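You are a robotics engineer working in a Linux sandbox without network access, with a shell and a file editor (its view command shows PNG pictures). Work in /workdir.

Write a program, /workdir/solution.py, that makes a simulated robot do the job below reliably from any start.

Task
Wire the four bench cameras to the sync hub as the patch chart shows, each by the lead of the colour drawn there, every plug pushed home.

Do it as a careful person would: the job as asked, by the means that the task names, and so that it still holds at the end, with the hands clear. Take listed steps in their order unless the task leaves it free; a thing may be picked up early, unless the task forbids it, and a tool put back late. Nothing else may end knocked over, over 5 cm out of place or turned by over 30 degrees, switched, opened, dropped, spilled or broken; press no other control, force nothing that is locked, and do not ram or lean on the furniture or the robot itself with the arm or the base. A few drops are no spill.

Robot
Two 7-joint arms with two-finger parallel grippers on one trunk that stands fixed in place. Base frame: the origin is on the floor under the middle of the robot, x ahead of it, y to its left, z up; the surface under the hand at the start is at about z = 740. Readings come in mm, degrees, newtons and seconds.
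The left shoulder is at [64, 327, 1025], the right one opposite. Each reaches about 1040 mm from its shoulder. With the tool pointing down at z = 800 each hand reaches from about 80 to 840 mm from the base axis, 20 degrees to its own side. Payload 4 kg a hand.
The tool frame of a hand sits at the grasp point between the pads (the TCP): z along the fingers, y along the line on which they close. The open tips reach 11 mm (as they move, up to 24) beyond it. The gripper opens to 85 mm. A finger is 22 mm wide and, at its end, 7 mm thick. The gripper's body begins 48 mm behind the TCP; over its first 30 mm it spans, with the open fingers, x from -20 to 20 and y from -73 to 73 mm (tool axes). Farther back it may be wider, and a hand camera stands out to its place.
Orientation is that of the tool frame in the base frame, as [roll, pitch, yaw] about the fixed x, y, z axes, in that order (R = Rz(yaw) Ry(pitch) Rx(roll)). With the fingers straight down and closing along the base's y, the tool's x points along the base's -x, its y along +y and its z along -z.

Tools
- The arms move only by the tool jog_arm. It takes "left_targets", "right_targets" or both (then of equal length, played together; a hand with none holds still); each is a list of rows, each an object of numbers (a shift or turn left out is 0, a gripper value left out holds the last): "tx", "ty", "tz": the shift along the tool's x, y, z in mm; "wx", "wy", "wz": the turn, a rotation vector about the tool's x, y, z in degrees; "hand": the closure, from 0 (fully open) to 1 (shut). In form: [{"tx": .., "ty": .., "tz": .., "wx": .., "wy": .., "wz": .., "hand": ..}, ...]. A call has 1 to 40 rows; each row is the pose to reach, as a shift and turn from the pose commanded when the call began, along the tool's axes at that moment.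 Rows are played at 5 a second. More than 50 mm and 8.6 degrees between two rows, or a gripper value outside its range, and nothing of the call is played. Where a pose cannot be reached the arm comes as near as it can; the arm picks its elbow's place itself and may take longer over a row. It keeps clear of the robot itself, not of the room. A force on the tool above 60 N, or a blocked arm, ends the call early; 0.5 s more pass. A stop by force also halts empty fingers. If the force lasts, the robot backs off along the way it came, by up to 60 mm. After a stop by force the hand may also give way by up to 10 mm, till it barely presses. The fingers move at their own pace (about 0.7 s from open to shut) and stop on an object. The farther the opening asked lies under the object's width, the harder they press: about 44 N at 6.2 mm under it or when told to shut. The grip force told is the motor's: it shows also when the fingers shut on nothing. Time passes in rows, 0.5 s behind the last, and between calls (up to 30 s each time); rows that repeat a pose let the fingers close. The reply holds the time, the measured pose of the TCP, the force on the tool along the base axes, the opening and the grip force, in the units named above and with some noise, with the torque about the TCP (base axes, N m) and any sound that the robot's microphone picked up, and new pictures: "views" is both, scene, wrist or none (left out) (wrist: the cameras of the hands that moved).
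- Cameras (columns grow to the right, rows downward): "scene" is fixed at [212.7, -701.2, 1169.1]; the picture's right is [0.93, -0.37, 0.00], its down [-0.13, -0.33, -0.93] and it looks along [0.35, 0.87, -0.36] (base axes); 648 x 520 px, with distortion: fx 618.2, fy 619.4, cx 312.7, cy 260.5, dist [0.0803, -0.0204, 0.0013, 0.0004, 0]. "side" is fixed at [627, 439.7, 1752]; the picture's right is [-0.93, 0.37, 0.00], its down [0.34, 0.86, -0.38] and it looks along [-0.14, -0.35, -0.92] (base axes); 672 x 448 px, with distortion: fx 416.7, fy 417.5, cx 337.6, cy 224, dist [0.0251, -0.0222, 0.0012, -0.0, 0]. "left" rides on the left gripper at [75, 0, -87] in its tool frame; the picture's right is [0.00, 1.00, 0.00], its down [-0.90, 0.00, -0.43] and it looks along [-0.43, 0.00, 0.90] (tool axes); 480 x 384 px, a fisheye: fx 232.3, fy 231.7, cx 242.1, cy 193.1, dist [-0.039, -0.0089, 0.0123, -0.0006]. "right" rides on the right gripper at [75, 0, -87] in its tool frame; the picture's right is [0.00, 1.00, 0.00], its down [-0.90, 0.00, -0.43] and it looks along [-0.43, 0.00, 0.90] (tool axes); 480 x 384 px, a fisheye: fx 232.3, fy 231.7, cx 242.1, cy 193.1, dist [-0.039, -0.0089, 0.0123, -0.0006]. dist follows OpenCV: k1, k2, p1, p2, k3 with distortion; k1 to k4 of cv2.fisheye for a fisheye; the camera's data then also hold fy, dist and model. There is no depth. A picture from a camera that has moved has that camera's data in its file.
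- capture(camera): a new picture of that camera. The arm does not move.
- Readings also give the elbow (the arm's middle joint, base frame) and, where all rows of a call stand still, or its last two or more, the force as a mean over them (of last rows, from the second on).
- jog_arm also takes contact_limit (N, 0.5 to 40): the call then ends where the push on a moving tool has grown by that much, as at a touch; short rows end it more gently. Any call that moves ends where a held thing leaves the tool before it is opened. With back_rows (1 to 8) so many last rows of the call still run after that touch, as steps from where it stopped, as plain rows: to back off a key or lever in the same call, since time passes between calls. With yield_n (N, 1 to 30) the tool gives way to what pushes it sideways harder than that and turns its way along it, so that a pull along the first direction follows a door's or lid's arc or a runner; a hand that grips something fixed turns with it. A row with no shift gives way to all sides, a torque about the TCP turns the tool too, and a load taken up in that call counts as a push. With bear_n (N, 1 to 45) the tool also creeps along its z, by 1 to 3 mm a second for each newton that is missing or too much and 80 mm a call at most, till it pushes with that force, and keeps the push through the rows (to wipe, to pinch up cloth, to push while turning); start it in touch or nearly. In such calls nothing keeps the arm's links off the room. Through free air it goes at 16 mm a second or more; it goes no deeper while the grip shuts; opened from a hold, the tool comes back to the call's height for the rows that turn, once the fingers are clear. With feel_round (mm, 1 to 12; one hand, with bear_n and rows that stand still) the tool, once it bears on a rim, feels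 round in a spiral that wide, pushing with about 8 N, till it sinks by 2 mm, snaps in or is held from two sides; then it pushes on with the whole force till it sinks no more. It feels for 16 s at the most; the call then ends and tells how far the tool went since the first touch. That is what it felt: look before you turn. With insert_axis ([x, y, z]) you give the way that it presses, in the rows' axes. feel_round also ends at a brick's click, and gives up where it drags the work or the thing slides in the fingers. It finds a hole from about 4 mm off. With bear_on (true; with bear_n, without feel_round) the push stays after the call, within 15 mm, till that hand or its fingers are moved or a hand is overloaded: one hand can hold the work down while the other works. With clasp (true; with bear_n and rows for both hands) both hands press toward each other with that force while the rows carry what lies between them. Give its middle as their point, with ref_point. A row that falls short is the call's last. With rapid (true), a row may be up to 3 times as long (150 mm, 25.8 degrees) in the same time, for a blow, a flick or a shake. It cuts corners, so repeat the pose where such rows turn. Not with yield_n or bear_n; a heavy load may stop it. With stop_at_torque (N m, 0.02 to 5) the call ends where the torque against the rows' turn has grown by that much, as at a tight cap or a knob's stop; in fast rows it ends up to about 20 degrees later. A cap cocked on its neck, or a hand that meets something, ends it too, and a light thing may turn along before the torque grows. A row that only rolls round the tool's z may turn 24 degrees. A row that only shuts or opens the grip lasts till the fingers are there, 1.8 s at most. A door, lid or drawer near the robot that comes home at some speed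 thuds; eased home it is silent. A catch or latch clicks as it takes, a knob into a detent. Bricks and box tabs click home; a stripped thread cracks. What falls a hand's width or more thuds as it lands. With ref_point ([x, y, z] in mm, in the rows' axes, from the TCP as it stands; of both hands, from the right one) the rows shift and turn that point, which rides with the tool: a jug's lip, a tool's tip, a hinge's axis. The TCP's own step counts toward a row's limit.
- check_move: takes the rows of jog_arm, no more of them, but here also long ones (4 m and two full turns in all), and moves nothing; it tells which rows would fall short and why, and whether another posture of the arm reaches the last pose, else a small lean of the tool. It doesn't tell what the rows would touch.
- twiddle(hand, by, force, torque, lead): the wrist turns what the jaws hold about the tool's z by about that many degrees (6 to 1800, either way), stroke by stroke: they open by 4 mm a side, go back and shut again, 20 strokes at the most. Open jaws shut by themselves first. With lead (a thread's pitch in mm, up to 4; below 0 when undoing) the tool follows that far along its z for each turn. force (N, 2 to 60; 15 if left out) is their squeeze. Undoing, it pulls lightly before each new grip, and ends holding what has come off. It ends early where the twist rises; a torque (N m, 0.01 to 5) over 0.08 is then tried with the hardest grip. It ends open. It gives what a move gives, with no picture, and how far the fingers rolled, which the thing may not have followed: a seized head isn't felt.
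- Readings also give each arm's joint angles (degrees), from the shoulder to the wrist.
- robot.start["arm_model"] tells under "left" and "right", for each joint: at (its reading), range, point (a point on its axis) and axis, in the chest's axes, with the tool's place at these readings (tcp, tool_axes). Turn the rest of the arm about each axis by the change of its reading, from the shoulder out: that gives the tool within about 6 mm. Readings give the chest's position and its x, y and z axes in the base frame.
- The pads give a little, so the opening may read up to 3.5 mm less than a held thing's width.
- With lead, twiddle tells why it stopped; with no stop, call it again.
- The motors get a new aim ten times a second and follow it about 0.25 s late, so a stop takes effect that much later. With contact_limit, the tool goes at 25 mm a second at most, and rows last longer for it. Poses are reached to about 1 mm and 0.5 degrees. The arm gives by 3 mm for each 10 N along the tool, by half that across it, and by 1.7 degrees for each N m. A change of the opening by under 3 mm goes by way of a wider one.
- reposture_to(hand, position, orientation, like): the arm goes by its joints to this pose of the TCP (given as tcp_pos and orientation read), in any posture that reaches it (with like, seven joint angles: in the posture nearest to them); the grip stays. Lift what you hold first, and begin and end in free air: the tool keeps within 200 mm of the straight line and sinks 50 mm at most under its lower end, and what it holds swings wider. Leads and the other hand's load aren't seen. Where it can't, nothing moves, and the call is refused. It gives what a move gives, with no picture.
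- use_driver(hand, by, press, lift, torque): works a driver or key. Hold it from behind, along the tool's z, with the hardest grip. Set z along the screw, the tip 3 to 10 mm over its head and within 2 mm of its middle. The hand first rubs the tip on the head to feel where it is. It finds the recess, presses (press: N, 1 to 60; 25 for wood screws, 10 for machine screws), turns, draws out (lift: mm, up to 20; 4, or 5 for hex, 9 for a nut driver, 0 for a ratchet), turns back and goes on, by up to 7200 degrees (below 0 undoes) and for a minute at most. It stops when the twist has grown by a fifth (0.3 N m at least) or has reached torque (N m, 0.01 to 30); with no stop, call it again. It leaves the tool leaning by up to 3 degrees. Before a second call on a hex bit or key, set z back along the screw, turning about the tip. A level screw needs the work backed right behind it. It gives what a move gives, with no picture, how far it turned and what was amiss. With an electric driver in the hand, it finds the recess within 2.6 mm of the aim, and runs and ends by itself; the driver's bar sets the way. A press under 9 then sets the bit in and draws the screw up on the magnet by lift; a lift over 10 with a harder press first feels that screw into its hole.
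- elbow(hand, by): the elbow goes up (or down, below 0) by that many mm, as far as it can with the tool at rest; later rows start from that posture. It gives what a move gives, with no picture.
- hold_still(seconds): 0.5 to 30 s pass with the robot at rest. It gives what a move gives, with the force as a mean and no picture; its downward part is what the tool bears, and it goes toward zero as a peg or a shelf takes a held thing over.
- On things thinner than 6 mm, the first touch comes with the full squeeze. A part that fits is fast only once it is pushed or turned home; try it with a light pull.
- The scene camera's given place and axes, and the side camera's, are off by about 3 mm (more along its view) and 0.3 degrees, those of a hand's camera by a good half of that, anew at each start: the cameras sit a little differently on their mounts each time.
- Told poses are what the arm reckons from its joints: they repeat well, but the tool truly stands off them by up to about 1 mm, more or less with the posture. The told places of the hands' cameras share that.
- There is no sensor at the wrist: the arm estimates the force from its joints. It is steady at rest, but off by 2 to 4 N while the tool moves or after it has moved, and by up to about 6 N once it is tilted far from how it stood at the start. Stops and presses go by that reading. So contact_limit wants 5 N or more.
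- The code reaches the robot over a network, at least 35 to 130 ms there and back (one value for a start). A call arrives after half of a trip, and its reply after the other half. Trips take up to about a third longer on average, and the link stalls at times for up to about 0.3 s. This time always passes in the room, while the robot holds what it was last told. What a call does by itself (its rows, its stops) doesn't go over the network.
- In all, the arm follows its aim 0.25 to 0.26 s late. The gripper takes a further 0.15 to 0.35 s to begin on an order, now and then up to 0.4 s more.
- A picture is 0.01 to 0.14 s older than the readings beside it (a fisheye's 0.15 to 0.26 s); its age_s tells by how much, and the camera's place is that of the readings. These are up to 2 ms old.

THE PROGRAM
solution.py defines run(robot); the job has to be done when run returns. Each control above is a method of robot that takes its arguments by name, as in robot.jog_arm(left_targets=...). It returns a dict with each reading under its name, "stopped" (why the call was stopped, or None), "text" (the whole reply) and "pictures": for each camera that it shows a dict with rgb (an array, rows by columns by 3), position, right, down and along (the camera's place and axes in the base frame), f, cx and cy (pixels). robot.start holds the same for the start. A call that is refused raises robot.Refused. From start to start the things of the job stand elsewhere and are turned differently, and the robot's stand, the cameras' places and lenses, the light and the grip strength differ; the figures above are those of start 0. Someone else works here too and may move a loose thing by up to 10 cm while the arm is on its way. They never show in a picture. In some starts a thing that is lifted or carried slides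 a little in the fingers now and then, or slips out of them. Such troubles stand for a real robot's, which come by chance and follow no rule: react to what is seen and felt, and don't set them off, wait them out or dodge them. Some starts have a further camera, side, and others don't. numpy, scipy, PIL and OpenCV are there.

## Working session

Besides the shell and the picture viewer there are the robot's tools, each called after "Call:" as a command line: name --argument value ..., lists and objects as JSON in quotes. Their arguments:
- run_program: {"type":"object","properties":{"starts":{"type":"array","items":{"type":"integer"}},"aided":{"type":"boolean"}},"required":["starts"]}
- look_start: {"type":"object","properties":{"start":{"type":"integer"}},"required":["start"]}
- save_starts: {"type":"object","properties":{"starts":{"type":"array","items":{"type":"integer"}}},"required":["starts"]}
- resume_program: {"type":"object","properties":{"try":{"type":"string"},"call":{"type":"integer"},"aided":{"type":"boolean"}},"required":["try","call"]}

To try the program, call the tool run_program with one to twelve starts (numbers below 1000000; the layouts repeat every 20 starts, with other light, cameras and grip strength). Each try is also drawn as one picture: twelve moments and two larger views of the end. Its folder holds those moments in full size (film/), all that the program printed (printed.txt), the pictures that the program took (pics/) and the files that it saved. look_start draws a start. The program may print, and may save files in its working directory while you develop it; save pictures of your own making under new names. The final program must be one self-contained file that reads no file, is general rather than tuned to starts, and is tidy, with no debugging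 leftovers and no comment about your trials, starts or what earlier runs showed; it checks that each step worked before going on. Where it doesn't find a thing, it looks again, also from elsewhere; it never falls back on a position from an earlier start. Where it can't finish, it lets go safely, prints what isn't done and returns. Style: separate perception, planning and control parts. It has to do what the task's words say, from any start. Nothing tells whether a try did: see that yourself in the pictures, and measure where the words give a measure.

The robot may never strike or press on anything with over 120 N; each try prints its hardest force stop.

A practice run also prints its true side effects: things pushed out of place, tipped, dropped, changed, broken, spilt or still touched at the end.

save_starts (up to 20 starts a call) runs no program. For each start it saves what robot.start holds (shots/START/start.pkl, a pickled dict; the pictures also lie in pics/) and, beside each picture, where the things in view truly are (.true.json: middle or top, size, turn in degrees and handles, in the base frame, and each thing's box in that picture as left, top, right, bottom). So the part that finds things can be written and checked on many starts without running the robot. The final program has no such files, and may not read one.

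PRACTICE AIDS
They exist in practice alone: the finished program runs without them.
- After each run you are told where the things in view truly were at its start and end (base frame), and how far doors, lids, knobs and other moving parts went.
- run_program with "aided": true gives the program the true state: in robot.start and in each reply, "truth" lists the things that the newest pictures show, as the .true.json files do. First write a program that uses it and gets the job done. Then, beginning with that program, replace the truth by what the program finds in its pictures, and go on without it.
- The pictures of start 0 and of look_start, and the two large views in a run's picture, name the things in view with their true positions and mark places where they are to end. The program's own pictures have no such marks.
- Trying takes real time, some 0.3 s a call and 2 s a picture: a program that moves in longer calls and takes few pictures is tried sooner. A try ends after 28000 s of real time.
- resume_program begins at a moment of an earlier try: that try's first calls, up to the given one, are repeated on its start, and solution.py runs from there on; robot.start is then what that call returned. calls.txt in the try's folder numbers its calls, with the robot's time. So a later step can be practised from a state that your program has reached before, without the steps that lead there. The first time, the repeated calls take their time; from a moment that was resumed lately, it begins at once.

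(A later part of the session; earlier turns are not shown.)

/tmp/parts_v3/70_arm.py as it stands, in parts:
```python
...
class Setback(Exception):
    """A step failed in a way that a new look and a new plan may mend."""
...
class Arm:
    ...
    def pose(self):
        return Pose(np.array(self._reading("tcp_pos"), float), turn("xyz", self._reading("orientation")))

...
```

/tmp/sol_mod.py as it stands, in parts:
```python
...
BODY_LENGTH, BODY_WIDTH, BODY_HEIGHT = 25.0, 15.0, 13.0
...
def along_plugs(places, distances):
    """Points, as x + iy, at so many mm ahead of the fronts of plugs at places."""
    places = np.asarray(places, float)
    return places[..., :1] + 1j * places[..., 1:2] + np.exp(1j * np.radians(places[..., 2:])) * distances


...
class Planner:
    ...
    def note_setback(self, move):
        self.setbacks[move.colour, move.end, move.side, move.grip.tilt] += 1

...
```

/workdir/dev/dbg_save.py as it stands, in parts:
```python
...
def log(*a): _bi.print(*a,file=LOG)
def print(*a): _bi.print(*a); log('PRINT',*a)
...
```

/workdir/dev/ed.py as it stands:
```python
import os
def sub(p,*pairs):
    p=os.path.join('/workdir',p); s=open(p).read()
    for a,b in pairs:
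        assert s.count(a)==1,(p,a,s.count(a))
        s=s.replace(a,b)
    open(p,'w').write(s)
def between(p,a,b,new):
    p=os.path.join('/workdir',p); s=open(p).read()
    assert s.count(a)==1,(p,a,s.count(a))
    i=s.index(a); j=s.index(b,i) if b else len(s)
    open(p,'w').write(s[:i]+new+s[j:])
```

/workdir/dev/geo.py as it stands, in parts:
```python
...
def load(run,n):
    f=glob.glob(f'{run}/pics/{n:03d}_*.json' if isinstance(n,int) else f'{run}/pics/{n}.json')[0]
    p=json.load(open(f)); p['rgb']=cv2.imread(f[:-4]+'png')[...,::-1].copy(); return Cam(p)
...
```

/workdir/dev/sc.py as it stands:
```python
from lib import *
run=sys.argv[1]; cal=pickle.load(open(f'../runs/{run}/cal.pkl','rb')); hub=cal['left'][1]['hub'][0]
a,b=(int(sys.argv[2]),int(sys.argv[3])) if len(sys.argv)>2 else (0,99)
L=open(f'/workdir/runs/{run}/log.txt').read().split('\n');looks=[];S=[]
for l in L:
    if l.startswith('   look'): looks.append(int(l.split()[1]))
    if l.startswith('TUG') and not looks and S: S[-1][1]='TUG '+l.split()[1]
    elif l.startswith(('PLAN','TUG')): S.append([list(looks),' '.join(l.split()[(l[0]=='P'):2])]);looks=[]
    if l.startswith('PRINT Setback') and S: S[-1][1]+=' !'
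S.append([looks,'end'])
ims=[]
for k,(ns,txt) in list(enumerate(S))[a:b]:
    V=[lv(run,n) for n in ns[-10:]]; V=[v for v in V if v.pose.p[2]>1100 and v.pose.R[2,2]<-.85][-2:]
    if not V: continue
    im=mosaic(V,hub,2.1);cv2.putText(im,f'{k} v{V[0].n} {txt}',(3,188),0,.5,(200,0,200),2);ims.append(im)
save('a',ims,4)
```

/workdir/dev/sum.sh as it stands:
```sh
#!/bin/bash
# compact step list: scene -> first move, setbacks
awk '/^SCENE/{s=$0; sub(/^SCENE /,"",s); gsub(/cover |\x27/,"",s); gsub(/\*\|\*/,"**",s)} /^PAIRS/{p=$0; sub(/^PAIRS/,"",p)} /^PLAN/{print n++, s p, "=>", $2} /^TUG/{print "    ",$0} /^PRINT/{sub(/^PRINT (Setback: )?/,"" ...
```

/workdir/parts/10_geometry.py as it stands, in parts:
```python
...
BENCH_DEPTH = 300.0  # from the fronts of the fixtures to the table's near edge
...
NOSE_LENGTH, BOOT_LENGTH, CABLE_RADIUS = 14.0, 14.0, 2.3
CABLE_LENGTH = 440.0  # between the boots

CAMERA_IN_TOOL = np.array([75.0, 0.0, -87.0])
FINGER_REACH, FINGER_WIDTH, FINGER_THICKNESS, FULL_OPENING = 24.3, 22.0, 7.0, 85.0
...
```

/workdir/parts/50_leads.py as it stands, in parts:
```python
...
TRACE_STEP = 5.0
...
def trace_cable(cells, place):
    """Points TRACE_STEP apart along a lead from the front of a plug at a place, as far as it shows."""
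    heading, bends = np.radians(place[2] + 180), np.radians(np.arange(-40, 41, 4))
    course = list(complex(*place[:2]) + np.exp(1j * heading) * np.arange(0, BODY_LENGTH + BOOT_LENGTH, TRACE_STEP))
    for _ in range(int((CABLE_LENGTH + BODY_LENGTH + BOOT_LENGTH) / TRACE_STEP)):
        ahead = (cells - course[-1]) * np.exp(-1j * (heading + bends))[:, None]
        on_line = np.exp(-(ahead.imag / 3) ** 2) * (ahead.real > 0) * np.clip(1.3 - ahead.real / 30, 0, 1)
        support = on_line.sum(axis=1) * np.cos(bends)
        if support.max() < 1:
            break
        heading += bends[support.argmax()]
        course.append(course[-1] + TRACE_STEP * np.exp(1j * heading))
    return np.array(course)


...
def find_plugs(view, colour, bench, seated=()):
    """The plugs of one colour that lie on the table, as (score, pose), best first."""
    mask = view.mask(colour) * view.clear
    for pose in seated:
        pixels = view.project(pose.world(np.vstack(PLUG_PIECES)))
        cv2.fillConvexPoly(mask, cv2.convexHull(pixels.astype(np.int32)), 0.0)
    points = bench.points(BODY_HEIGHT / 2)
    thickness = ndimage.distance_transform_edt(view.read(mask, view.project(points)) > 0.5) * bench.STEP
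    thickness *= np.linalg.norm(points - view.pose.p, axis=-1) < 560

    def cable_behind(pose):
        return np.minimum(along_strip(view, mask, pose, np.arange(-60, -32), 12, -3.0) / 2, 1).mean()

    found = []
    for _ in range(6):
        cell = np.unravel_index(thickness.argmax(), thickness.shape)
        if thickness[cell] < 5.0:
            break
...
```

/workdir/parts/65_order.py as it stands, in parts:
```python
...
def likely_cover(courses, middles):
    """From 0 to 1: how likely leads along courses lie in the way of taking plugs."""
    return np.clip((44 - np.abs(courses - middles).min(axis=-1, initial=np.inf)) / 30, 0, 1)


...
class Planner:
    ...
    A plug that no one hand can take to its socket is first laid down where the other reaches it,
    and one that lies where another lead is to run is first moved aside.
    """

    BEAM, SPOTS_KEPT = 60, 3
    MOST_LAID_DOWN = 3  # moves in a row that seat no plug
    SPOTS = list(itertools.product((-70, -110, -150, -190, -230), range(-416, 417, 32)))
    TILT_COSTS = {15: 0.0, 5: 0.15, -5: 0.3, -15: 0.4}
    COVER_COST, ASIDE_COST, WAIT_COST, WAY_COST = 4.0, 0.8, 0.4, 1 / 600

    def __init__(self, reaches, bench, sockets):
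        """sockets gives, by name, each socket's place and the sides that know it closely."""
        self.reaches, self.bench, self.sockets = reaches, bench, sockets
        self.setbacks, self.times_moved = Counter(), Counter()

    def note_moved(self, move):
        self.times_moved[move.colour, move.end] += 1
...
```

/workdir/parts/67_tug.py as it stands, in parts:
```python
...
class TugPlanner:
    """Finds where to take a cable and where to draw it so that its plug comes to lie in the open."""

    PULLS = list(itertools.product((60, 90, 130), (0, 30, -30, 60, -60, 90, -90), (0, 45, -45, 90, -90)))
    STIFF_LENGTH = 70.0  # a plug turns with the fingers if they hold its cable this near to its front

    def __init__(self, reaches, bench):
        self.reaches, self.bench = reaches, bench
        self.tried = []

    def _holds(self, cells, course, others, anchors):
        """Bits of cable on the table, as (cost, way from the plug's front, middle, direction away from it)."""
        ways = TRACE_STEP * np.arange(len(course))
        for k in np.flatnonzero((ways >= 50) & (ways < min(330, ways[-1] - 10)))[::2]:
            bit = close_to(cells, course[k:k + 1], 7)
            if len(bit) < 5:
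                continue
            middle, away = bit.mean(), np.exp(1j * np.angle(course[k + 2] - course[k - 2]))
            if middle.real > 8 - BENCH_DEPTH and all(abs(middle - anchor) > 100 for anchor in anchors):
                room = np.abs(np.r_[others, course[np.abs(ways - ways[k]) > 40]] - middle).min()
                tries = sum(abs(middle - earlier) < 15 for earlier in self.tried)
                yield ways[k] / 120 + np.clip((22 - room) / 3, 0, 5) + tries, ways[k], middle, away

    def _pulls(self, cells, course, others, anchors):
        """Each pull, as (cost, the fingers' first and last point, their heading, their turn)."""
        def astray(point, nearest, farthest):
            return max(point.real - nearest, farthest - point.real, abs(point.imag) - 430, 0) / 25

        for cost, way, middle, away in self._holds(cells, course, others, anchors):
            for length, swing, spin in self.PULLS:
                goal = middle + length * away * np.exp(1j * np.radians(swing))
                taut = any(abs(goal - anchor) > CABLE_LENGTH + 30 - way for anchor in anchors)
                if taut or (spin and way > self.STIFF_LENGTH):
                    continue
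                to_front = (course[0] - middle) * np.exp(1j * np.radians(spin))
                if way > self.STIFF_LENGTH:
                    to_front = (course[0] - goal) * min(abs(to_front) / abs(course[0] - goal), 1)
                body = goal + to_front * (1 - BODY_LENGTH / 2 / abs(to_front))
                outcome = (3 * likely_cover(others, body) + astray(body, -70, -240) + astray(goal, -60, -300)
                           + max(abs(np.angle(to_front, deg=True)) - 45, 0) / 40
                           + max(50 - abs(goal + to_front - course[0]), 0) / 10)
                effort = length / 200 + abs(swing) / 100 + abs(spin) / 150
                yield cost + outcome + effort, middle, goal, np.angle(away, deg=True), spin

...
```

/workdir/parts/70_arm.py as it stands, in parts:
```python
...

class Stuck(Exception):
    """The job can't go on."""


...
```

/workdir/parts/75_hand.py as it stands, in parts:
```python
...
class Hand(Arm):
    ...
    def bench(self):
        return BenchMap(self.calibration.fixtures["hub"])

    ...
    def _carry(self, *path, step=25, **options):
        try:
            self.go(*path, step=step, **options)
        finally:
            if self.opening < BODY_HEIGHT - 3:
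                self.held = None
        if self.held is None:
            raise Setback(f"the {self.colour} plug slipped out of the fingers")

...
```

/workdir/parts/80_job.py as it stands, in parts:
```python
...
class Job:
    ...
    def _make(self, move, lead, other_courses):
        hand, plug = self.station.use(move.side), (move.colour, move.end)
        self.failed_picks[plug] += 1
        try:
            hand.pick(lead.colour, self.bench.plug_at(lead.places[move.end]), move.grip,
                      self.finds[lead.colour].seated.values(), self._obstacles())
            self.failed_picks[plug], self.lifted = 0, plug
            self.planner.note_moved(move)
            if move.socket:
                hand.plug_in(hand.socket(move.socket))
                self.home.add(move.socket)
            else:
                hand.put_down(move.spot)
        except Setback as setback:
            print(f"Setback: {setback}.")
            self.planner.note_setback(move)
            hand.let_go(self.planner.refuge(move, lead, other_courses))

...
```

```bash
cd /workdir/dev && cat > t35.py <<'E'
from lib import *
R=pickle.load(open('picks.pkl','rb'))
rows=[]
for r in R:
    body=along_plugs(r['place'],np.array([-BODY_LENGTH/2]))
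    dh=df=99; lat=99;n=0
    for c,cells in r['cells'].items():
        if not len(cells): continue
        hang=np.zeros(len(cells),bool)
        for a in r['anchors'][c]: hang|=np.abs(cells-a)<150
        d=np.abs(cells-body[0])
        if c==r['colour']: continue
        dh=min(dh,d[hang].min(initial=99)); df=min(df,d[~hang].min(initial=99)); n+=d.min()<22
    out=' '.join(r['out'])
    kind='ok' if not out else 'slip' if ('slipped' in out or 'slid' in out) and 'pop' not in out else 'bad'
    rows.append((dh,df,n,kind,r))
B=[0,5,10,15,20,25,30,40,100]
for nm,sel,j in (('hanging nearest',lambda x:x[0]<=x[1],0),('flat nearest',lambda x:x[0]>x[1],1)):
    print(nm)
    for a,b in zip(B,B[1:]):
        S=[x for x in rows if sel(x) and a<=x[j]<b]; print('  ',a,b,dict(Counter(x[3] for x in S)))
for n in range(4): print(n,dict(Counter(x[3] for x in rows if x[2]==n)))
for x in rows:
    if x[3]=='bad': print(x[4]['run'][1:3]+'_'+x[4]['run'][9:],x[4]['k'],x[4]['move'][:22],x[4]['place'],round(x[0]),round(x[1]),' '.join(x[4]['out'])[4:50])
E
python t35.py
```

```text
hanging nearest
   0 5 {'ok': 2, 'bad': 11}
   5 10 {'bad': 4, 'ok': 5, 'slip': 1}
   10 15 {'bad': 15, 'ok': 5}
   15 20 {'ok': 4, 'bad': 2}
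   20 25 {'ok': 10, 'slip': 1}
   25 30 {'ok': 10, 'slip': 1}
   30 40 {'ok': 16, 'bad': 7}
   40 100 {'ok': 231, 'bad': 11, 'slip': 8}
flat nearest
   0 5 {'ok': 1, 'bad': 3}
   5 10 {'bad': 2, 'ok': 1}
   10 15 {'bad': 10, 'ok': 4}
   15 20 {'ok': 6, 'bad': 4}
   20 25 {'ok': 5}
   25 30 {'ok': 16}
   30 40 {'ok': 29, 'bad': 3}
   40 100 {'ok': 101, 'bad': 8, 'slip': 8}
0 {'ok': 413, 'bad': 29, 'slip': 17}
1 {'bad': 40, 'ok': 28, 'slip': 1}
2 {'bad': 9, 'ok': 5}
3 {'bad': 2, 'slip': 1}
11_1 6 rLr>(-150,0,45) (-81, -244, -24) 99 15 thing is in the way of the right hand's finger
11_1 7 rLr(5,0)>(-150,0,45) (-82, -244, -25) 99 15 thing is in the way of the right hand's finger
11_16 10 yLl>A (-21, 171, 13) 12 99 left hand fell short of its goal.
11_16 11 yLl(5,0)>A (-21, 170, 12) 9 99 
11_4 8 gRr>C (-68, -95, -41) 53 63 fingers shut at 5.9 mm, not on the green plug'
13_21 2 bLl>4 (-13, -30, 33) 35 99 e is no room for the hand at the blue plug.
13_21 5 yLl>A (-72, 71, 32) 1 76 thing is in the way of the left hand's fingers
13_21 6 yLl(5,0)>A (-71, 68, 30) 0 75 thing is in the way of the left hand's fingers
13_21 10 rLr>(-230,0,45) (-40, -208, -20) 12 99 e is no room for the hand at the red plug.
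13_21 11 rLr(5,0)>(-190,64,45) (-40, -208, -20) 12 99 e is no room for the hand at the red plug.
13_21 15 rLl>B (-116, 23, 54) 19 16 red plug isn't where it was.
13_21 16 rLl(5,0)>B (-116, 23, 55) 19 16 thing is in the way of the left hand's fingers
13_21 27 rLl>B (-9, 92, 6) 31 99 e is no room for the hand at the red plug.
13_21 28 rLl(5,0)>B (-10, 93, 6) 32 99 e is no room for the hand at the red plug.
13_24 9 gRr>C (-235, 3, -61) 99 71 fingers shut at 13.1 mm, not on the green plug
13_24 10 gRr(5,0)>C (-236, 3, -63) 99 72 fingers shut at 13.1 mm, not on the green plug
13_24 12 gRr>C (-254, 39, -73) 99 90 fingers shut at 13.1 mm, not on the green plug
13_24 13 gRr(5,0)>C (-255, 40, -74) 99 91 fingers shut at 12.7 mm, not on the green plug
13_24 15 gRr>C (-154, 2, -69) 24 5 green plug lies under another lead.
13_24 16 gRr(5,0)>C (-164, 31, -65) 26 13 fingers shut at 12.7 mm, not on the green plug
13_24 18 gRr>C (-170, 31, -62) 31 14 fingers shut at 13.1 mm, not on the green plug
13_24 19 gRr(5,0)>C (-171, 36, -63) 31 17 fingers shut at 13.1 mm, not on the green plug
13_24 21 gRr>C (-178, 69, -117) 34 14 right hand fell short of its goal.
13_24 22 gRr(5,0)>C (-293, -39, -84) 99 99 fingers shut at 19.6 mm, not on the green plug
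13_24 23 gRr>C (-293, -39, -85) 99 99 fingers shut at 19.9 mm, not on the green plug
13_24 25 gRr(5,0)>C (-282, 3, -98) 99 99 fingers shut at 18.4 mm, not on the green plug
13_24 26 gRr>C (-283, 3, -98) 99 99 fingers shut at 19.2 mm, not on the green plug
13_24 28 gRr(5,0)>C (-229, 19, -104) 78 66 fingers shut at 19.6 mm, not on the green plug
13_24 29 gRr>C (-229, 19, -104) 78 66 fingers shut at 19.6 mm, not on the green plug
13_26 4 bRr>D (-159, -75, -72) 17 14 thing is in the way of the right hand's finger
13_26 5 bRr(5,0)>D (-152, -73, -69) 13 13 thing is in the way of the right hand's finger
13_27 10 gLl>2 (-11, 278, 50) 32 99 e is no room for the hand at the green plug.
13_27 11 gLl(5,0)>2 (-11, 277, 50) 33 99 e is no room for the hand at the green plug.
13_27 13 gLl>2 (3, 260, 40) 48 99 e is no room for the hand at the green plug.
13_27 14 gLl(5,0)>2 (2, 260, 41) 48 99 e is no room for the hand at the green plug.
13_27 16 gLl>2 (-10, 268, 44) 41 99 e is no room for the hand at the green plug.
13_27 17 gLl(5,0)>2 (-11, 267, 44) 42 99 e is no room for the hand at the green plug.
13_27 19 gLl>2 (-9, 296, 60) 99 51 e is no room for the hand at the green plug.
13_27 20 gLl(5,0)>2 (-8, 296, 60) 99 52 e is no room for the hand at the green plug.
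13_27 22 gLl>2 (-32, 214, 61) 99 34 e is no room for the hand at the green plug.
13_27 23 gLl(5,0)>2 (-32, 214, 61) 99 34 e is no room for the hand at the green plug.
13_27 27 rLl(5,0)>B (-131, 23, 35) 1 9 red plug lies under another lead.
13_27 28 rLl>B (-131, 24, 35) 1 9 red plug lies under another lead.
13_28 3 rRr>5 (-21, -361, -48) 99 99 e is no room for the hand at the red plug.
13_28 4 rRr(5,0)>5 (-21, -361, -48) 99 99 e is no room for the hand at the red plug.
13_29 4 bRr>D (-92, -39, -68) 17 44 fingers shut at 19.7 mm, not on the blue plug'
13_29 5 bRr(5,0)>D (-93, -39, -69) 17 43 fingers shut at 19.7 mm, not on the blue plug'
13_29 12 bRl>(-70,-128,-30) (-147, 183, 90) 14 24 fingers shut at 19.7 mm, not on the blue plug'
13_32 6 rLl>B (-74, 104, 53) 34 65 fingers shut at 18.4 mm, not on the red plug's
13_32 7 rLl(5,0)>B (-73, 104, 55) 35 66 fingers shut at 18.4 mm, not on the red plug's
13_32 14 bRl>(-150,-128,-45) (-61, 206, 61) 9 43 e is no room for the hand at the blue plug.
13_32 15 bRl(5,0)>(-150,-128,-4 (-61, 206, 62) 8 43 e is no room for the hand at the blue plug.
13_32 17 bRl>(-190,-128,-45) (-51, 182, 57) 1 57 
13_32 18 bRr>D (-135, -38, -18) 1 3 blue plug isn't where it was.
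13_32 19 bRr(5,0)>D (-138, -38, -18) 2 0 thing is in the way of the right hand's finger
13_32 21 bRr>D (-205, 4, 47) 70 15 fingers shut at 16.3 mm, not on the blue plug'
13_32 22 bRr(5,0)>D (-205, 5, 46) 70 17 fingers shut at 16.3 mm, not on the blue plug'
13_32 24 bRr>D (-203, 4, 45) 68 8 fingers shut at 16.0 mm, not on the blue plug'
13_32 25 bRr(5,0)>D (-200, 7, 45) 64 11 fingers shut at 16.3 mm, not on the blue plug'
14_44 5 yLl>A (-62, -1, -35) 11 74 e is no room for the hand at the yellow plug.
14_44 6 yLl(5,0)>A (-62, -1, -36) 11 75 e is no room for the hand at the yellow plug.
14_44 17 yLl(5,0)>A (-61, -2, -35) 13 76 e is no room for the hand at the yellow plug.
14_44 18 yLl>A (-61, -2, -36) 13 76 e is no room for the hand at the yellow plug.
14_44 21 yLl>A (-62, -1, -36) 14 74 e is no room for the hand at the yellow plug.
14_44 22 yLl(5,0)>A (-61, -1, -36) 14 75 e is no room for the hand at the yellow plug.
14_44 25 yLl(5,0)>A (-62, -2, -37) 14 75 e is no room for the hand at the yellow plug.
14_44 26 yLl>A (-62, -2, -36) 13 75 e is no room for the hand at the yellow plug.
14_44 28 yLl(5,0)>A (-62, -2, -38) 14 75 e is no room for the hand at the yellow plug.
14_44 29 yLl>A (-62, -1, -37) 12 75 e is no room for the hand at the yellow plug.
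16_68 5 gRr(5,0)>C (-149, -96, -49) 64 4 thing is in the way of the right hand's finger
16_68 6 gRr>C (-149, -96, -49) 64 4 thing is in the way of the right hand's finger
16_68 14 rLl(5,0)>B (-101, 54, 33) 1 35 fingers shut at 7.6 mm, not on the red plug's 
16_69 2 yRl>3 (-127, 2, -13) 10 21 fingers shut at 6.8 mm, not on the yellow plug
16_69 6 rLl>B (-107, 5, 20) 1 31 red plug lies under another lead.
16_69 7 rLl(5,0)>B (-107, 5, 20) 1 31 red plug lies under another lead.
16_75 9 yLl>A (-79, 192, 28) 0 62 yellow plug isn't where it was.
16_75 10 yLl(5,0)>A (-79, 192, 28) 0 62 yellow plug isn't where it was.
16_78 8 rLr>(-190,64,45) (-102, -232, 7) 37 34 
16_78 10 rLl>B (-188, 56, 44) 50 14 red plug lies under another lead.
16_78 11 rLl(5,0)>B (-221, 25, 54) 81 12 red plug lies under another lead.
```

```bash
cd /workdir && dev/sum.sh 016_start64; cd dev;  python sc.py 016_start64 0 16
```

```text
0 y:-86,169,5|-77,89,4 r:-34,-294,-7|-45,-373,-9 g:-115,302,15|-95,220,16 b:-114,-34,18|-94,-112,16 [] yg2g => bLl>4
     ! the blue plug slipped out of the fingers.
1 y:-86,169,5|-77,89,3 r:-34,-294,-8|-45,-373,-9 g:-116,302,15|-95,220,16 b:-113,-30,21|-94,-112,16 [] yg2g => bLr>4
2 y:-86,169,5|-77,89,4 r:-33,-294,-7|-45,-374,-9 g:-115,303,15|-95,220,16 b:*|-83,-125,-17 [] yg2g => gRl(-5,0)>(-190,96,-30)
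3 y:-109,168,3|-79,88,-1 r:-34,-294,-7|-46,-373,-9 g:-116,303,22|-181,93,-24 b:*|-83,-125,-17 [gR<y0.0] yg1y => yRl>3
4 y:-105,173,28|* r:-34,-294,-8|-46,-373,-9 g:-116,302,22|-179,91,-22 b:*|-83,-125,-17 [] yg1y => yLl>A
5 y:** r:-34,-294,-8|-45,-373,-9 g:-116,302,22|-335,205,-111 b:*|-83,-125,-17 [gL<y1.0] yg0y => rLr>(-150,0,45)
     TUG green ('left', (-162, 285, 14), (-177, 343, 14))
     ! the fingers shut at 7.2 mm, not on the green cable.
6 y:** r:-34,-293,-7|-45,-373,-10 g:-115,293,15|-146,145,-7 b:*|-83,-125,-17 [gL<y1.0, gR<y1.0] yg0y => gRl(5,0)>(-110,-64,-45)
7 y:** r:-34,-293,-7|-46,-373,-9 g:-113,295,39|-104,-45,-62 b:*|-83,-125,-17 [] yg1g gb1g => gLl(5,0)>2
8 y:** r:-34,-293,-7|-45,-373,-9 g:*|-98,-41,-55 b:*|-83,-125,-18 [] yg1g gb1 => gRr>C
9 y:** r:-34,-294,-8|-45,-373,-9 g:** b:*|-84,-127,-22 [bR<g1.0] yg1g gb0g => rLr(5,0)>(-110,-320,45)
10 y:** r:-102,-324,37|-51,-368,33 g:** b:*|-84,-127,-21 [bR<g1.0] yg1g gb0g => bRr>D
11 y:** r:-102,-324,37|-50,-367,34 g:** b:** [] yg1g gb1b => rLr>(-190,0,45)
12 y:** r:-190,-1,54|-85,-325,-38 g:** b:** [] yg1g rg1 gb1b => rRr>5
13 y:** r:-180,34,54|* g:** b:** [] yr1 yg1g rg0r rb1r gb1b => rLl>B
     ! All four cameras are wired as the chart shows.
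```

View /workdir/view/a.png

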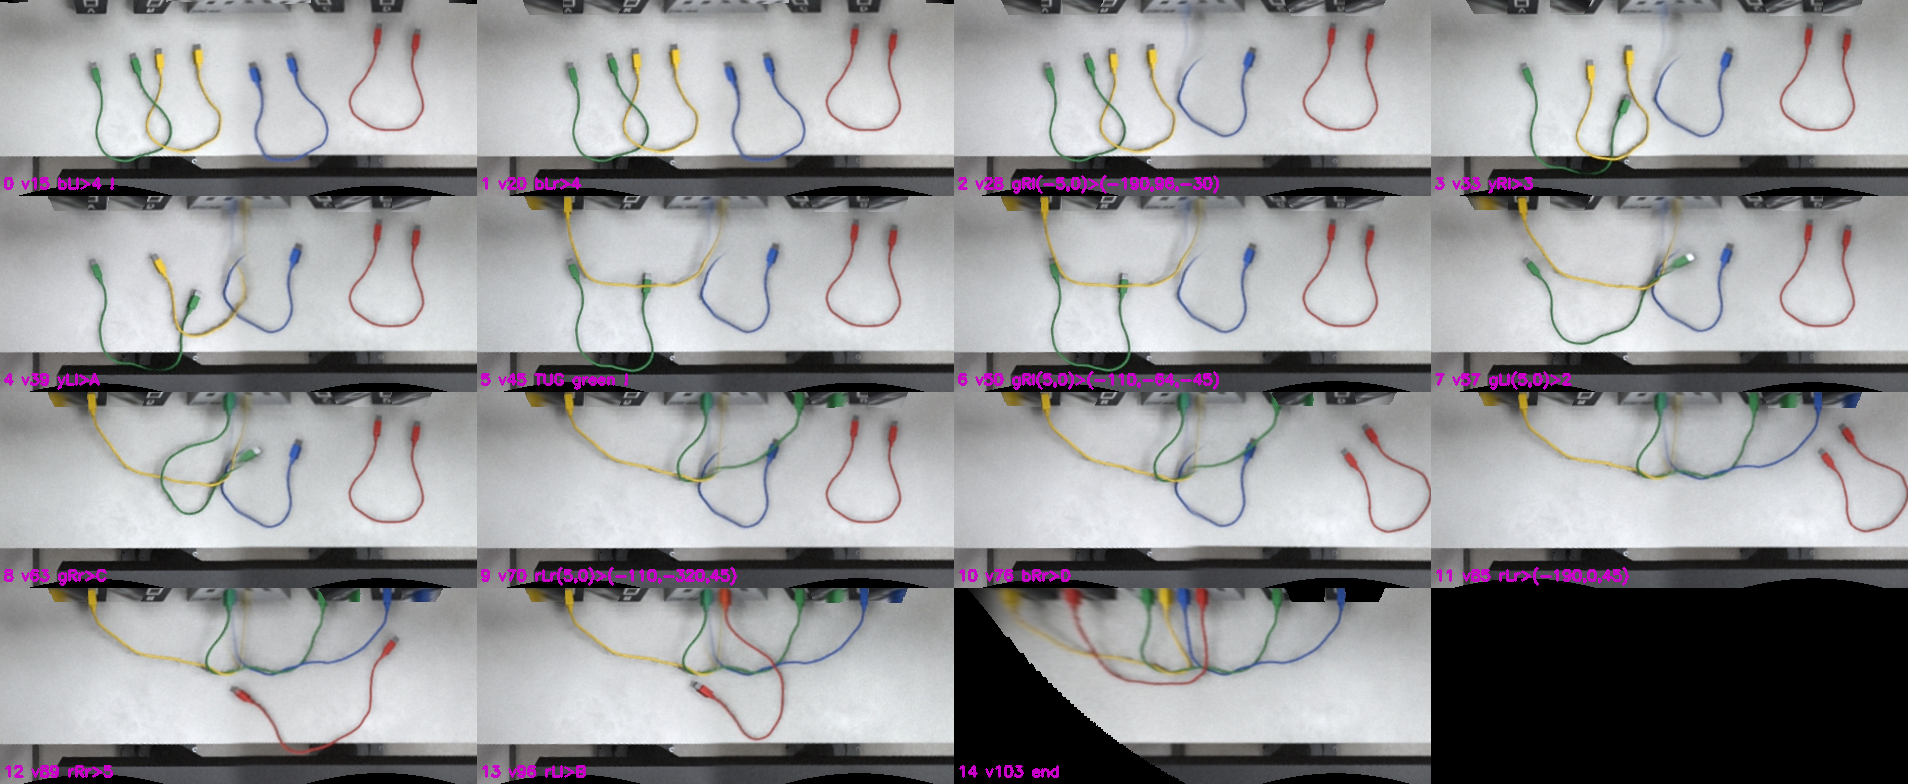

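```bash
cd /workdir && cp -r parts /tmp/parts_v4 && cat dev/t14.py; grep -h -A12 '^TUG' runs/01[3456]_*/log.txt | grep -v contact_limit | awk '/#/{for(i=1;i<=NF;i++) if($i=="w" && $(i+1)<14) print $(i+1)}' | sort -n | uniq -c | awk '{printf "%s:%s ",$2,$1}'
```

```text
from lib import *
H=pickle.load(open('hubs.pkl','rb'))
SOCK={'A':310,'B':190,'C':-190,'D':-310,**{str(k):-port_offset(k) for k in range(1,7)}}
W={'yellow':('A','3'),'red':('B','5'),'green':('2','C'),'blue':('4','D')}
def setup(s):
    st=pickle.load(open(f'../shots/{s}/start.pkl','rb'))
    B=BenchMap(Pose.level([*H[s],SOCKET_Z]))
    P=Planner({k:Reach(st,k) for k in SIDES},B,{n:((0,y,0),['left','right'] if n not in LETTERS else ['left' if y>0 else 'right']) for n,y in SOCK.items()})
    T=start_truth(s);leads=[]
    for c in HUES:
        ps=sorted([B.place(p) for cc,p,_ in T if cc==c],key=lambda q:-q[1])
        leads.append(Lead(c,W[c],tuple(ps),(False,False)))
    return P,leads
INIT={1:{'br':'rb','yb':'by'},3:{'yb':'yy'},4:{'gy':'yg'},5:{'yb':'bb'},6:{'br':'br','yb':'bb'},9:{'br':'rb'},12:{'br':'rb','yb':'bb'},13:{'yb':'bb'},14:{'gy':'yy'},16:{'gy':'gg','yb':'yy'},0:{'yb':'yy'}}
def one(s):
    Planner.BEAM=int(os.environ.get('BEAM',Planner.BEAM))
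    P,leads=setup(s)
    C=lead_courses([l.places for l in leads]); M=along_plugs([l.places for l in leads],-12.5)
    d=np.abs(C[None,None]-M[:,:,None]).min(-1); cover=np.clip((25-d)/10,0,1)
    for k in range(4): cover[k,:,k]=0
    pairs={}
    for i,j in itertools.combinations(range(4),2):
        k=leads[i].colour[0]+leads[j].colour[0]; I=INIT.get(s,{})
        pairs[i,j]=Pair.seen(tuple(p[1] for n in (i,j) for p in leads[n].places),(False,)*4,[k.index(c) for c in I.get(k,I.get(k[::-1],''))])
    t=time.time(); mv=P.plan(leads,C,cover,pairs)
    return f"{s} {time.time()-t:.0f}s {P.best.cost:.1f} "+' '.join(f"{m.colour[0]}{'LR'[m.end]}{m.side[0]}{'' if m.grip==Grip(15,0) else (m.grip.tilt,m.grip.askew)}>{m.socket or m.spot[:2]}".replace(' ','') for m in mv)+os.environ.get('V','')*0
if __name__=='__main__':
    import multiprocessing as mp
    with mp.Pool(2) as p: print('\n'.join(p.map(one,[int(a) for a in sys.argv[1:]] or range(20),1)).replace("'",''))
0.0:6 2.5:1 2.7:1 2.9:4 3.1:2 3.2:11 3.6:15 4.0:4 4.1:4 5.6:1 6.9:1 7.2:1 7.7:1 13.3:4 
```

```bash
cd /workdir/dev && OMP_NUM_THREADS=1 python t14.py > /tmp/base14.txt; python - <<'E'
from ed import *
sub('parts/65_order.py',
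("    return np.clip((44 - np.abs(courses - middles).min(axis=-1, initial=np.inf)) / 30, 0, 1)",
 "    return np.clip((48 - np.abs(courses - middles).min(axis=-1, initial=np.inf)) / 38, 0, 1) ** 2"),
("WAIT_COST, WAY_COST = 4.0,","WAIT_COST, WAY_COST = 7.0,"))
E
OMP_NUM_THREADS=1 python t14.py > /tmp/new14.txt; paste -d'\n' /tmp/base14.txt /tmp/new14.txt | sed 's/([-0-9]*,[-0-9]*)>/>/g'
```

```text
0 9s 19.8 yRl>3 gRl>(-230,0) gLl>2 gRr>C yLl>A bLl>4 rLr>(-190,64) rRr>5 rLl>B bRr>D
0 9s 19.6 yRl>3 gRl>(-230,0) gLl>2 gRr>C yLl>A bLl>4 rLr>(-190,64) rRr>5 rLl>B bRr>D
1 9s 40.1 yRl>(-110,-96) bRr>(-110,-224) bLl>4 rRr>(-110,-352) bRr>D yRl>3 rLr>(-190,32) rRr>5 rLl>B yLl>(-110,256) gRl>(-110,0) yLl>A gLl>2 gRr>C
1 9s 40.8 yRl>(-110,-96) bRr>(-110,-224) bLl>4 rRr>(-110,-352) bRr>D yRl>3 rLr>(-190,32) rRr>5 rLl>B gLl>(-110,352) yLl>(-150,256) gRl>(-230,-32) gLl>2 gRr>C yLl>A
2 10s 18.8 bLl>4 yRl>3 gRl>(-70,-64) gLl>2 gRr>C yLl>A rLr>(-70,96) rRr>5 rLl>B bRr>D
2 10s 18.8 bLl>4 yRl>3 gRl>(-70,-64) gLl>2 gRr>C yLl>A rLr>(-70,96) rRr>5 rLl>B bRr>D
3 9s 23.3 yRl>3 bLl>4 rLr>(-150,64) rRr>5 rLl>B bRr>D gRl>(-230,0) gLl>2 gRr>C yLl>A
3 10s 23.3 yRl>3 bLl>4 rLr>(-150,64) rRr>5 rLl>B bRr>D gRl>(-230,0) yLl>(-230,96) gLl>2 gRr>C yLl>A
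4 9s 27.4 bLl>4 gRl>(-110,128) yRl>3 yLl>A gRl>(-150,0) gLl>2 gRr>C rLr>(-110,0) rRr>5 rLl>B bRr>D
4 10s 26.8 bLl>4 gRl>(-110,128) yRl>3 yLl>A gRl>(-150,0) gLl>2 gRr>C rLr>(-110,0) rRr>5 rLl>B bRr>D
5 9s 23.9 bLl>4 rLr>(-190,0) rRr>5 rLl>B bRr>D yRl>3 gRl>(-110,0) gLl>2 gRr>C yLl>A
5 9s 22.7 bLl>4 rLr>(-190,0) rRr>5 rLl>B bRr>D yRl>3 gRl>(-110,0) gLl>2 gRr>C yLl>A
6 10s 27.5 yRl>3 rLr>(-110,0) bLl>4 bRr>D rRr>5 gRl>(-190,0) gLl>2 gRr>C yLl>A rLl>B
6 10s 30.2 yRl>3 yLl>(-230,128) rLr>(-230,0) bLl>4 bRr>D rRr>5 rLl>B gRl>(-230,0) gLl>2 gRr>C yLl>A
7 10s 23.2 yRl>3 bLl>4 gRl>(-70,-64) gLl>2 gRr>C yLl>A rRr>(-150,-352) rLr>(-230,32) rRr>5 rLl>B bRr>D
7 10s 23.7 yRl>3 gRl>(-150,0) gLl>2 bRr>(-110,-224) gRr>C yLl>A rLr>(-110,0) rRr>5 rLl>B bLl>4 bRr>D
8 9s 21.8 yRl>3 bLl>4 rLr>(-150,0) rRr>5 rLl>B bRr>D gRl>(-70,-96) gLl>2 gRr>C yLl>A
8 9s 20.6 yRl>3 bLl>4 rLr>(-150,0) rRr>5 rLl>B bRr>D gRl>(-70,-96) gLl>2 gRr>C yLl>A
9 10s 28.0 bRr>(-150,-192) bLl>4 rLr>(-70,32) rRr>5 rLl>B bRr>D yRl>3 gRl>(-230,0) gLl>2 gRr>C yLl>A
9 10s 28.8 bRr>(-190,-192) bLl>4 yRl>3 rLr>(-150,96) rRr>5 rLl>B bRr>D gRl>(-230,0) gLl>2 gRr>C yLl>A
10 10s 19.1 bLl>4 yRl>3 gRl>(-70,-64) gLl>2 gRr>C yLl>A rLr>(-110,0) rRr>5 rLl>B bRr>D
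10 10s 18.5 bLl>4 yRl>3 gRl>(-70,-64) gLl>2 gRr>C yLl>A rLr>(-110,0) rRr>5 rLl>B bRr>D
11 11s 17.8 yRl>3 bLl>4 gRl>(-70,-64) gLl>2 gRr>C yLl>A rLr>(-190,64) rRr>5 rLl>B bRr>D
11 10s 17.7 yRl>3 bLl>4 gRl>(-70,-64) gLl>2 gRr>C yLl>A rLr>(-190,64) rRr>5 rLl>B bRr>D
12 12s 29.4 bRr>(-150,-224) yRl>3 rLr>(-190,32) rRr>5 rLl>B bRr>D gRl>(-230,0) gLl>2 gRr>C yLl>A bLl>4
12 10s 29.7 rRr>(-70,-352) bRr>D yRl>3 rLr>(-190,0) rRr>5 rLl>B yLl>(-230,128) gRl>(-230,0) gLl>2 gRr>C yLl>A bLl>4
13 10s 19.4 yRl>3 bLl>4 rLr>(-70,64) rRr>5 rLl>B bRr>D gRl>(-230,0) gLl>2 gRr>C yLl>A
13 10s 19.1 yRl>3 bLl>4 rLr>(-70,64) rRr>5 rLl>B bRr>D gRl>(-230,0) gLl>2 gRr>C yLl>A
14 10s 22.5 bLl>4 yRl>3 gRl>(-150,288) gRl>(-110,-64) gLl>2 gRr>C yLl>A rLr>(-230,64) rRr>5 rLl>B bRr>D
14 8s 22.1 bLl>4 yRl>3 gRl>(-150,288) gRl>(-110,-64) gLl>2 gRr>C yLl>A rLr>(-230,64) rRr>5 rLl>B bRr>D
15 10s 21.2 bLl>4 gRl>(-150,-32) gLl>2 gRr>C yRl>3 yLl>A rLr>(-70,96) rRr>5 rLl>B bRr>D
15 9s 20.2 bLl>4 gRl>(-150,-32) gLl>2 gRr>C yRl>3 yLl>A rLr>(-70,96) rRr>5 rLl>B bRr>D
16 10s 27.0 bLl>(-150,-32) bRr>(-70,-128) bLl>4 yRl>3 rLr>(-70,64) rRr>5 rLl>B bRr>D gRl>(-190,-64) gLl>2 gRr>C yLl>A
16 8s 28.4 bLl>(-150,-32) bRr>(-70,-128) bLl>4 yRl>3 rLr>(-70,64) rRr>5 rLl>B bRr>D gRl>(-190,-64) gLl>2 gRr>C yLl>A
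17 10s 25.5 bRr>(-70,-128) bLl>4 yRl>3 rLr>(-70,64) rRr>5 rLl>B bRr>D gRl>(-110,0) gLl>2 gRr>C yLl>A
17 10s 23.9 bRr>(-70,-128) bLl>4 yRl>3 rLr>(-70,64) rRr>5 rLl>B bRr>D gRl>(-70,64) gLl>(-230,128) gRr>C gLl>2 yLl>A
18 12s 19.1 yRl>3 gRl>(-190,-32) gLl>2 gRr>C yLl>A bLl>4 rLr>(-70,96) rRr>5 rLl>B bRr>D
18 10s 18.5 yRl>3 gRl>(-190,-32) gLl>2 gRr>C yLl>A bLl>4 rLr>(-70,96) rRr>5 rLl>B bRr>D
19 12s 23.1 bLl>4 rLr>(-70,64) rRr>5 yLl>(-70,256) rLl>B bRr>D gRl>(-110,0) gLl>2 gRr>C yLl>A yRl>3
19 9s 22.8 bLl>4 rLr>(-70,64) rRr>5 yLl>(-70,256) rLl>B bRr>D gRl>(-110,0) gLl>2 gRr>C yLl>A yRl>3
```

```bash
cd /workdir/dev && python - <<'E'
from ed import *
sub('parts/67_tug.py',
("(ways >= 50)","(ways >= 60)"),
("""    def _pulls(self, cells, course, others, anchors):""",
'''    def _strained(self, way, point, away, anchor):
        """Whether too little cable is left between the fingers and a socket for an easy bend."""
        bend = abs(np.angle((anchor - point) / away))
        return abs(anchor - point) + self.BEND_RADIUS * (bend - np.sin(bend)) > self.LEAD_LENGTH - way

    def _pulls(self, cells, course, others, anchors):'''),
("""                taut = any(abs(goal - anchor) > CABLE_LENGTH + 30 - way for anchor in anchors)
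                if taut or (spin and way > self.STIFF_LENGTH):
                    continue
""","""                heading = away * np.exp(1j * np.radians(spin))
                if (goal.real < 25 - BENCH_DEPTH or (spin and way > self.STIFF_LENGTH)
                        or any(self._strained(way, goal, heading, anchor) for anchor in anchors)):
                    continue
"""),
("astray(goal, -60, -300)","astray(goal, -60, -250)"),
("""to its front

""","""to its front
    BEND_RADIUS = 35.0  # a cable that is bent more tightly flings its plug aside when it is let go

"""),
("self.LEAD_LENGTH","LEAD_LENGTH"))
sub('parts/10_geometry.py',("CABLE_LENGTH = 440.0  # between the boots\n","CABLE_LENGTH = 440.0  # between the boots\nLEAD_LENGTH = CABLE_LENGTH + 2 * (BODY_LENGTH + BOOT_LENGTH)\n"))
sub('parts/50_leads.py',
("    thickness *= np.linalg.norm(points - view.pose.p, axis=-1) < 560\n","    thickness *= (np.linalg.norm(points - view.pose.p, axis=-1) < 560) & (bench.cells.real > -BENCH_DEPTH - 12)\n"),
("range(int((CABLE_LENGTH + BODY_LENGTH + BOOT_LENGTH) / TRACE_STEP))","range(int(LEAD_LENGTH / TRACE_STEP) - len(course))"))
sub('parts/70_arm.py',('''class Stuck(Exception):''','''class Slip(Setback):
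    """A plug that was held has left the fingers."""


class Stuck(Exception):'''))
sub('parts/75_hand.py',('raise Setback(f"the {self.colour} plug slipped out','raise Slip(f"the {self.colour} plug slipped out'))
sub('parts/80_job.py',
("""        self.failed_picks[plug] += 1
        try:
""","""        try:
"""),
("""            self.planner.note_setback(move)
""","""            if self.lifted != plug:
                self.failed_picks[plug] += 0.5 if isinstance(setback, Slip) else 1
            self.planner.note_setback(move)
"""))
E
cat t24.py; python - <<'E'
import glob,json
# where is the table's edge, relative to the hub, across the bench? (hub yaw per layout)
import re
for r in sorted(glob.glob('/workdir/runs/01[46]_*/log.txt')):
    for l in open(r):
        if l.startswith('SURVEY'): print(r[-15:-8],l.split('}')[1].strip(),end=' | ')
E
```

```text
from fake import *
ims=[]
for run,k,c,e in [('014_start44',5,'yellow',0),('014_start44',4,'yellow',0),('013_start21',10,'blue',0),('013_start24',10,'green',1),('013_start24',-2,'green',1),('013_start27',10,'green',0),('013_start32',5,'blue',1),('013_start32',8,'red',0),('011_start4',-2,None,None),('011_start5',-2,None,None),('011_start16',10,'yellow',0),('011_start2',4,'blue',1)]:
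    job=fake_job(run); V=[V for V in bench_views(run) if len(V)>=2][k]; t=time.time()
    try: tug=plan_tug(job,V,c,e)
    except Exception as x: print(run,repr(x)); continue
    im=draw_tug(job,tug,V)[:,100:700].copy(); cv2.putText(im,f'{run[-2:]} {k} {c}',(2,290),0,.6,(200,0,200),2); ims.append(im[:300])
save('a',ims,3)
start40 [660.9  80.3 783.1] -0.1 | start41 [559.9  79.3 784. ] -0.2 | start43 [559.8 -19.9 782.6] -0.1 | start44 [509.9  80.2 782.2] 0.0 | start45 [510.4 -68.5 783.7] 0.1 | start46 [558.3 -20.6 782.8] -0.3 | start47 [558.4 -20.7 783.5] -0.6 | start49 [709.9  30.2 783. ] -0.2 | start52 [658.7  29.1 782.4] 0.1 | start56 [ 508.9 -120.   782.2] -0.1 | start57 [610.  -69.3 783.3] -0.1 | start59 [660.1 -70.2 783.2] -0.3 | start61 [560.2  79.7 783.4] 0.1 | start62 [610.2 -19.2 782.8] 0.0 | start64 [509.4  79.8 783.1] -0.1 | start66 [559.2 -20.5 782.6] -0.1 | start68 [609.1 -20.2 782.2] 0.0 | start69 [709.3  29.1 783. ] -0.3 | start72 [658.5  29.9 780.5] 0.4 | start73 [659.4  79.5 783. ] -0.4 | start74 [509.6 -69.7 783. ] -0.3 | start75 [559.  -20.3 782.3] -0.2 | start77 [609.  -70.9 783.7] -0.3 | start78 [709.8  30.6 782.5] 0.0 | 
```

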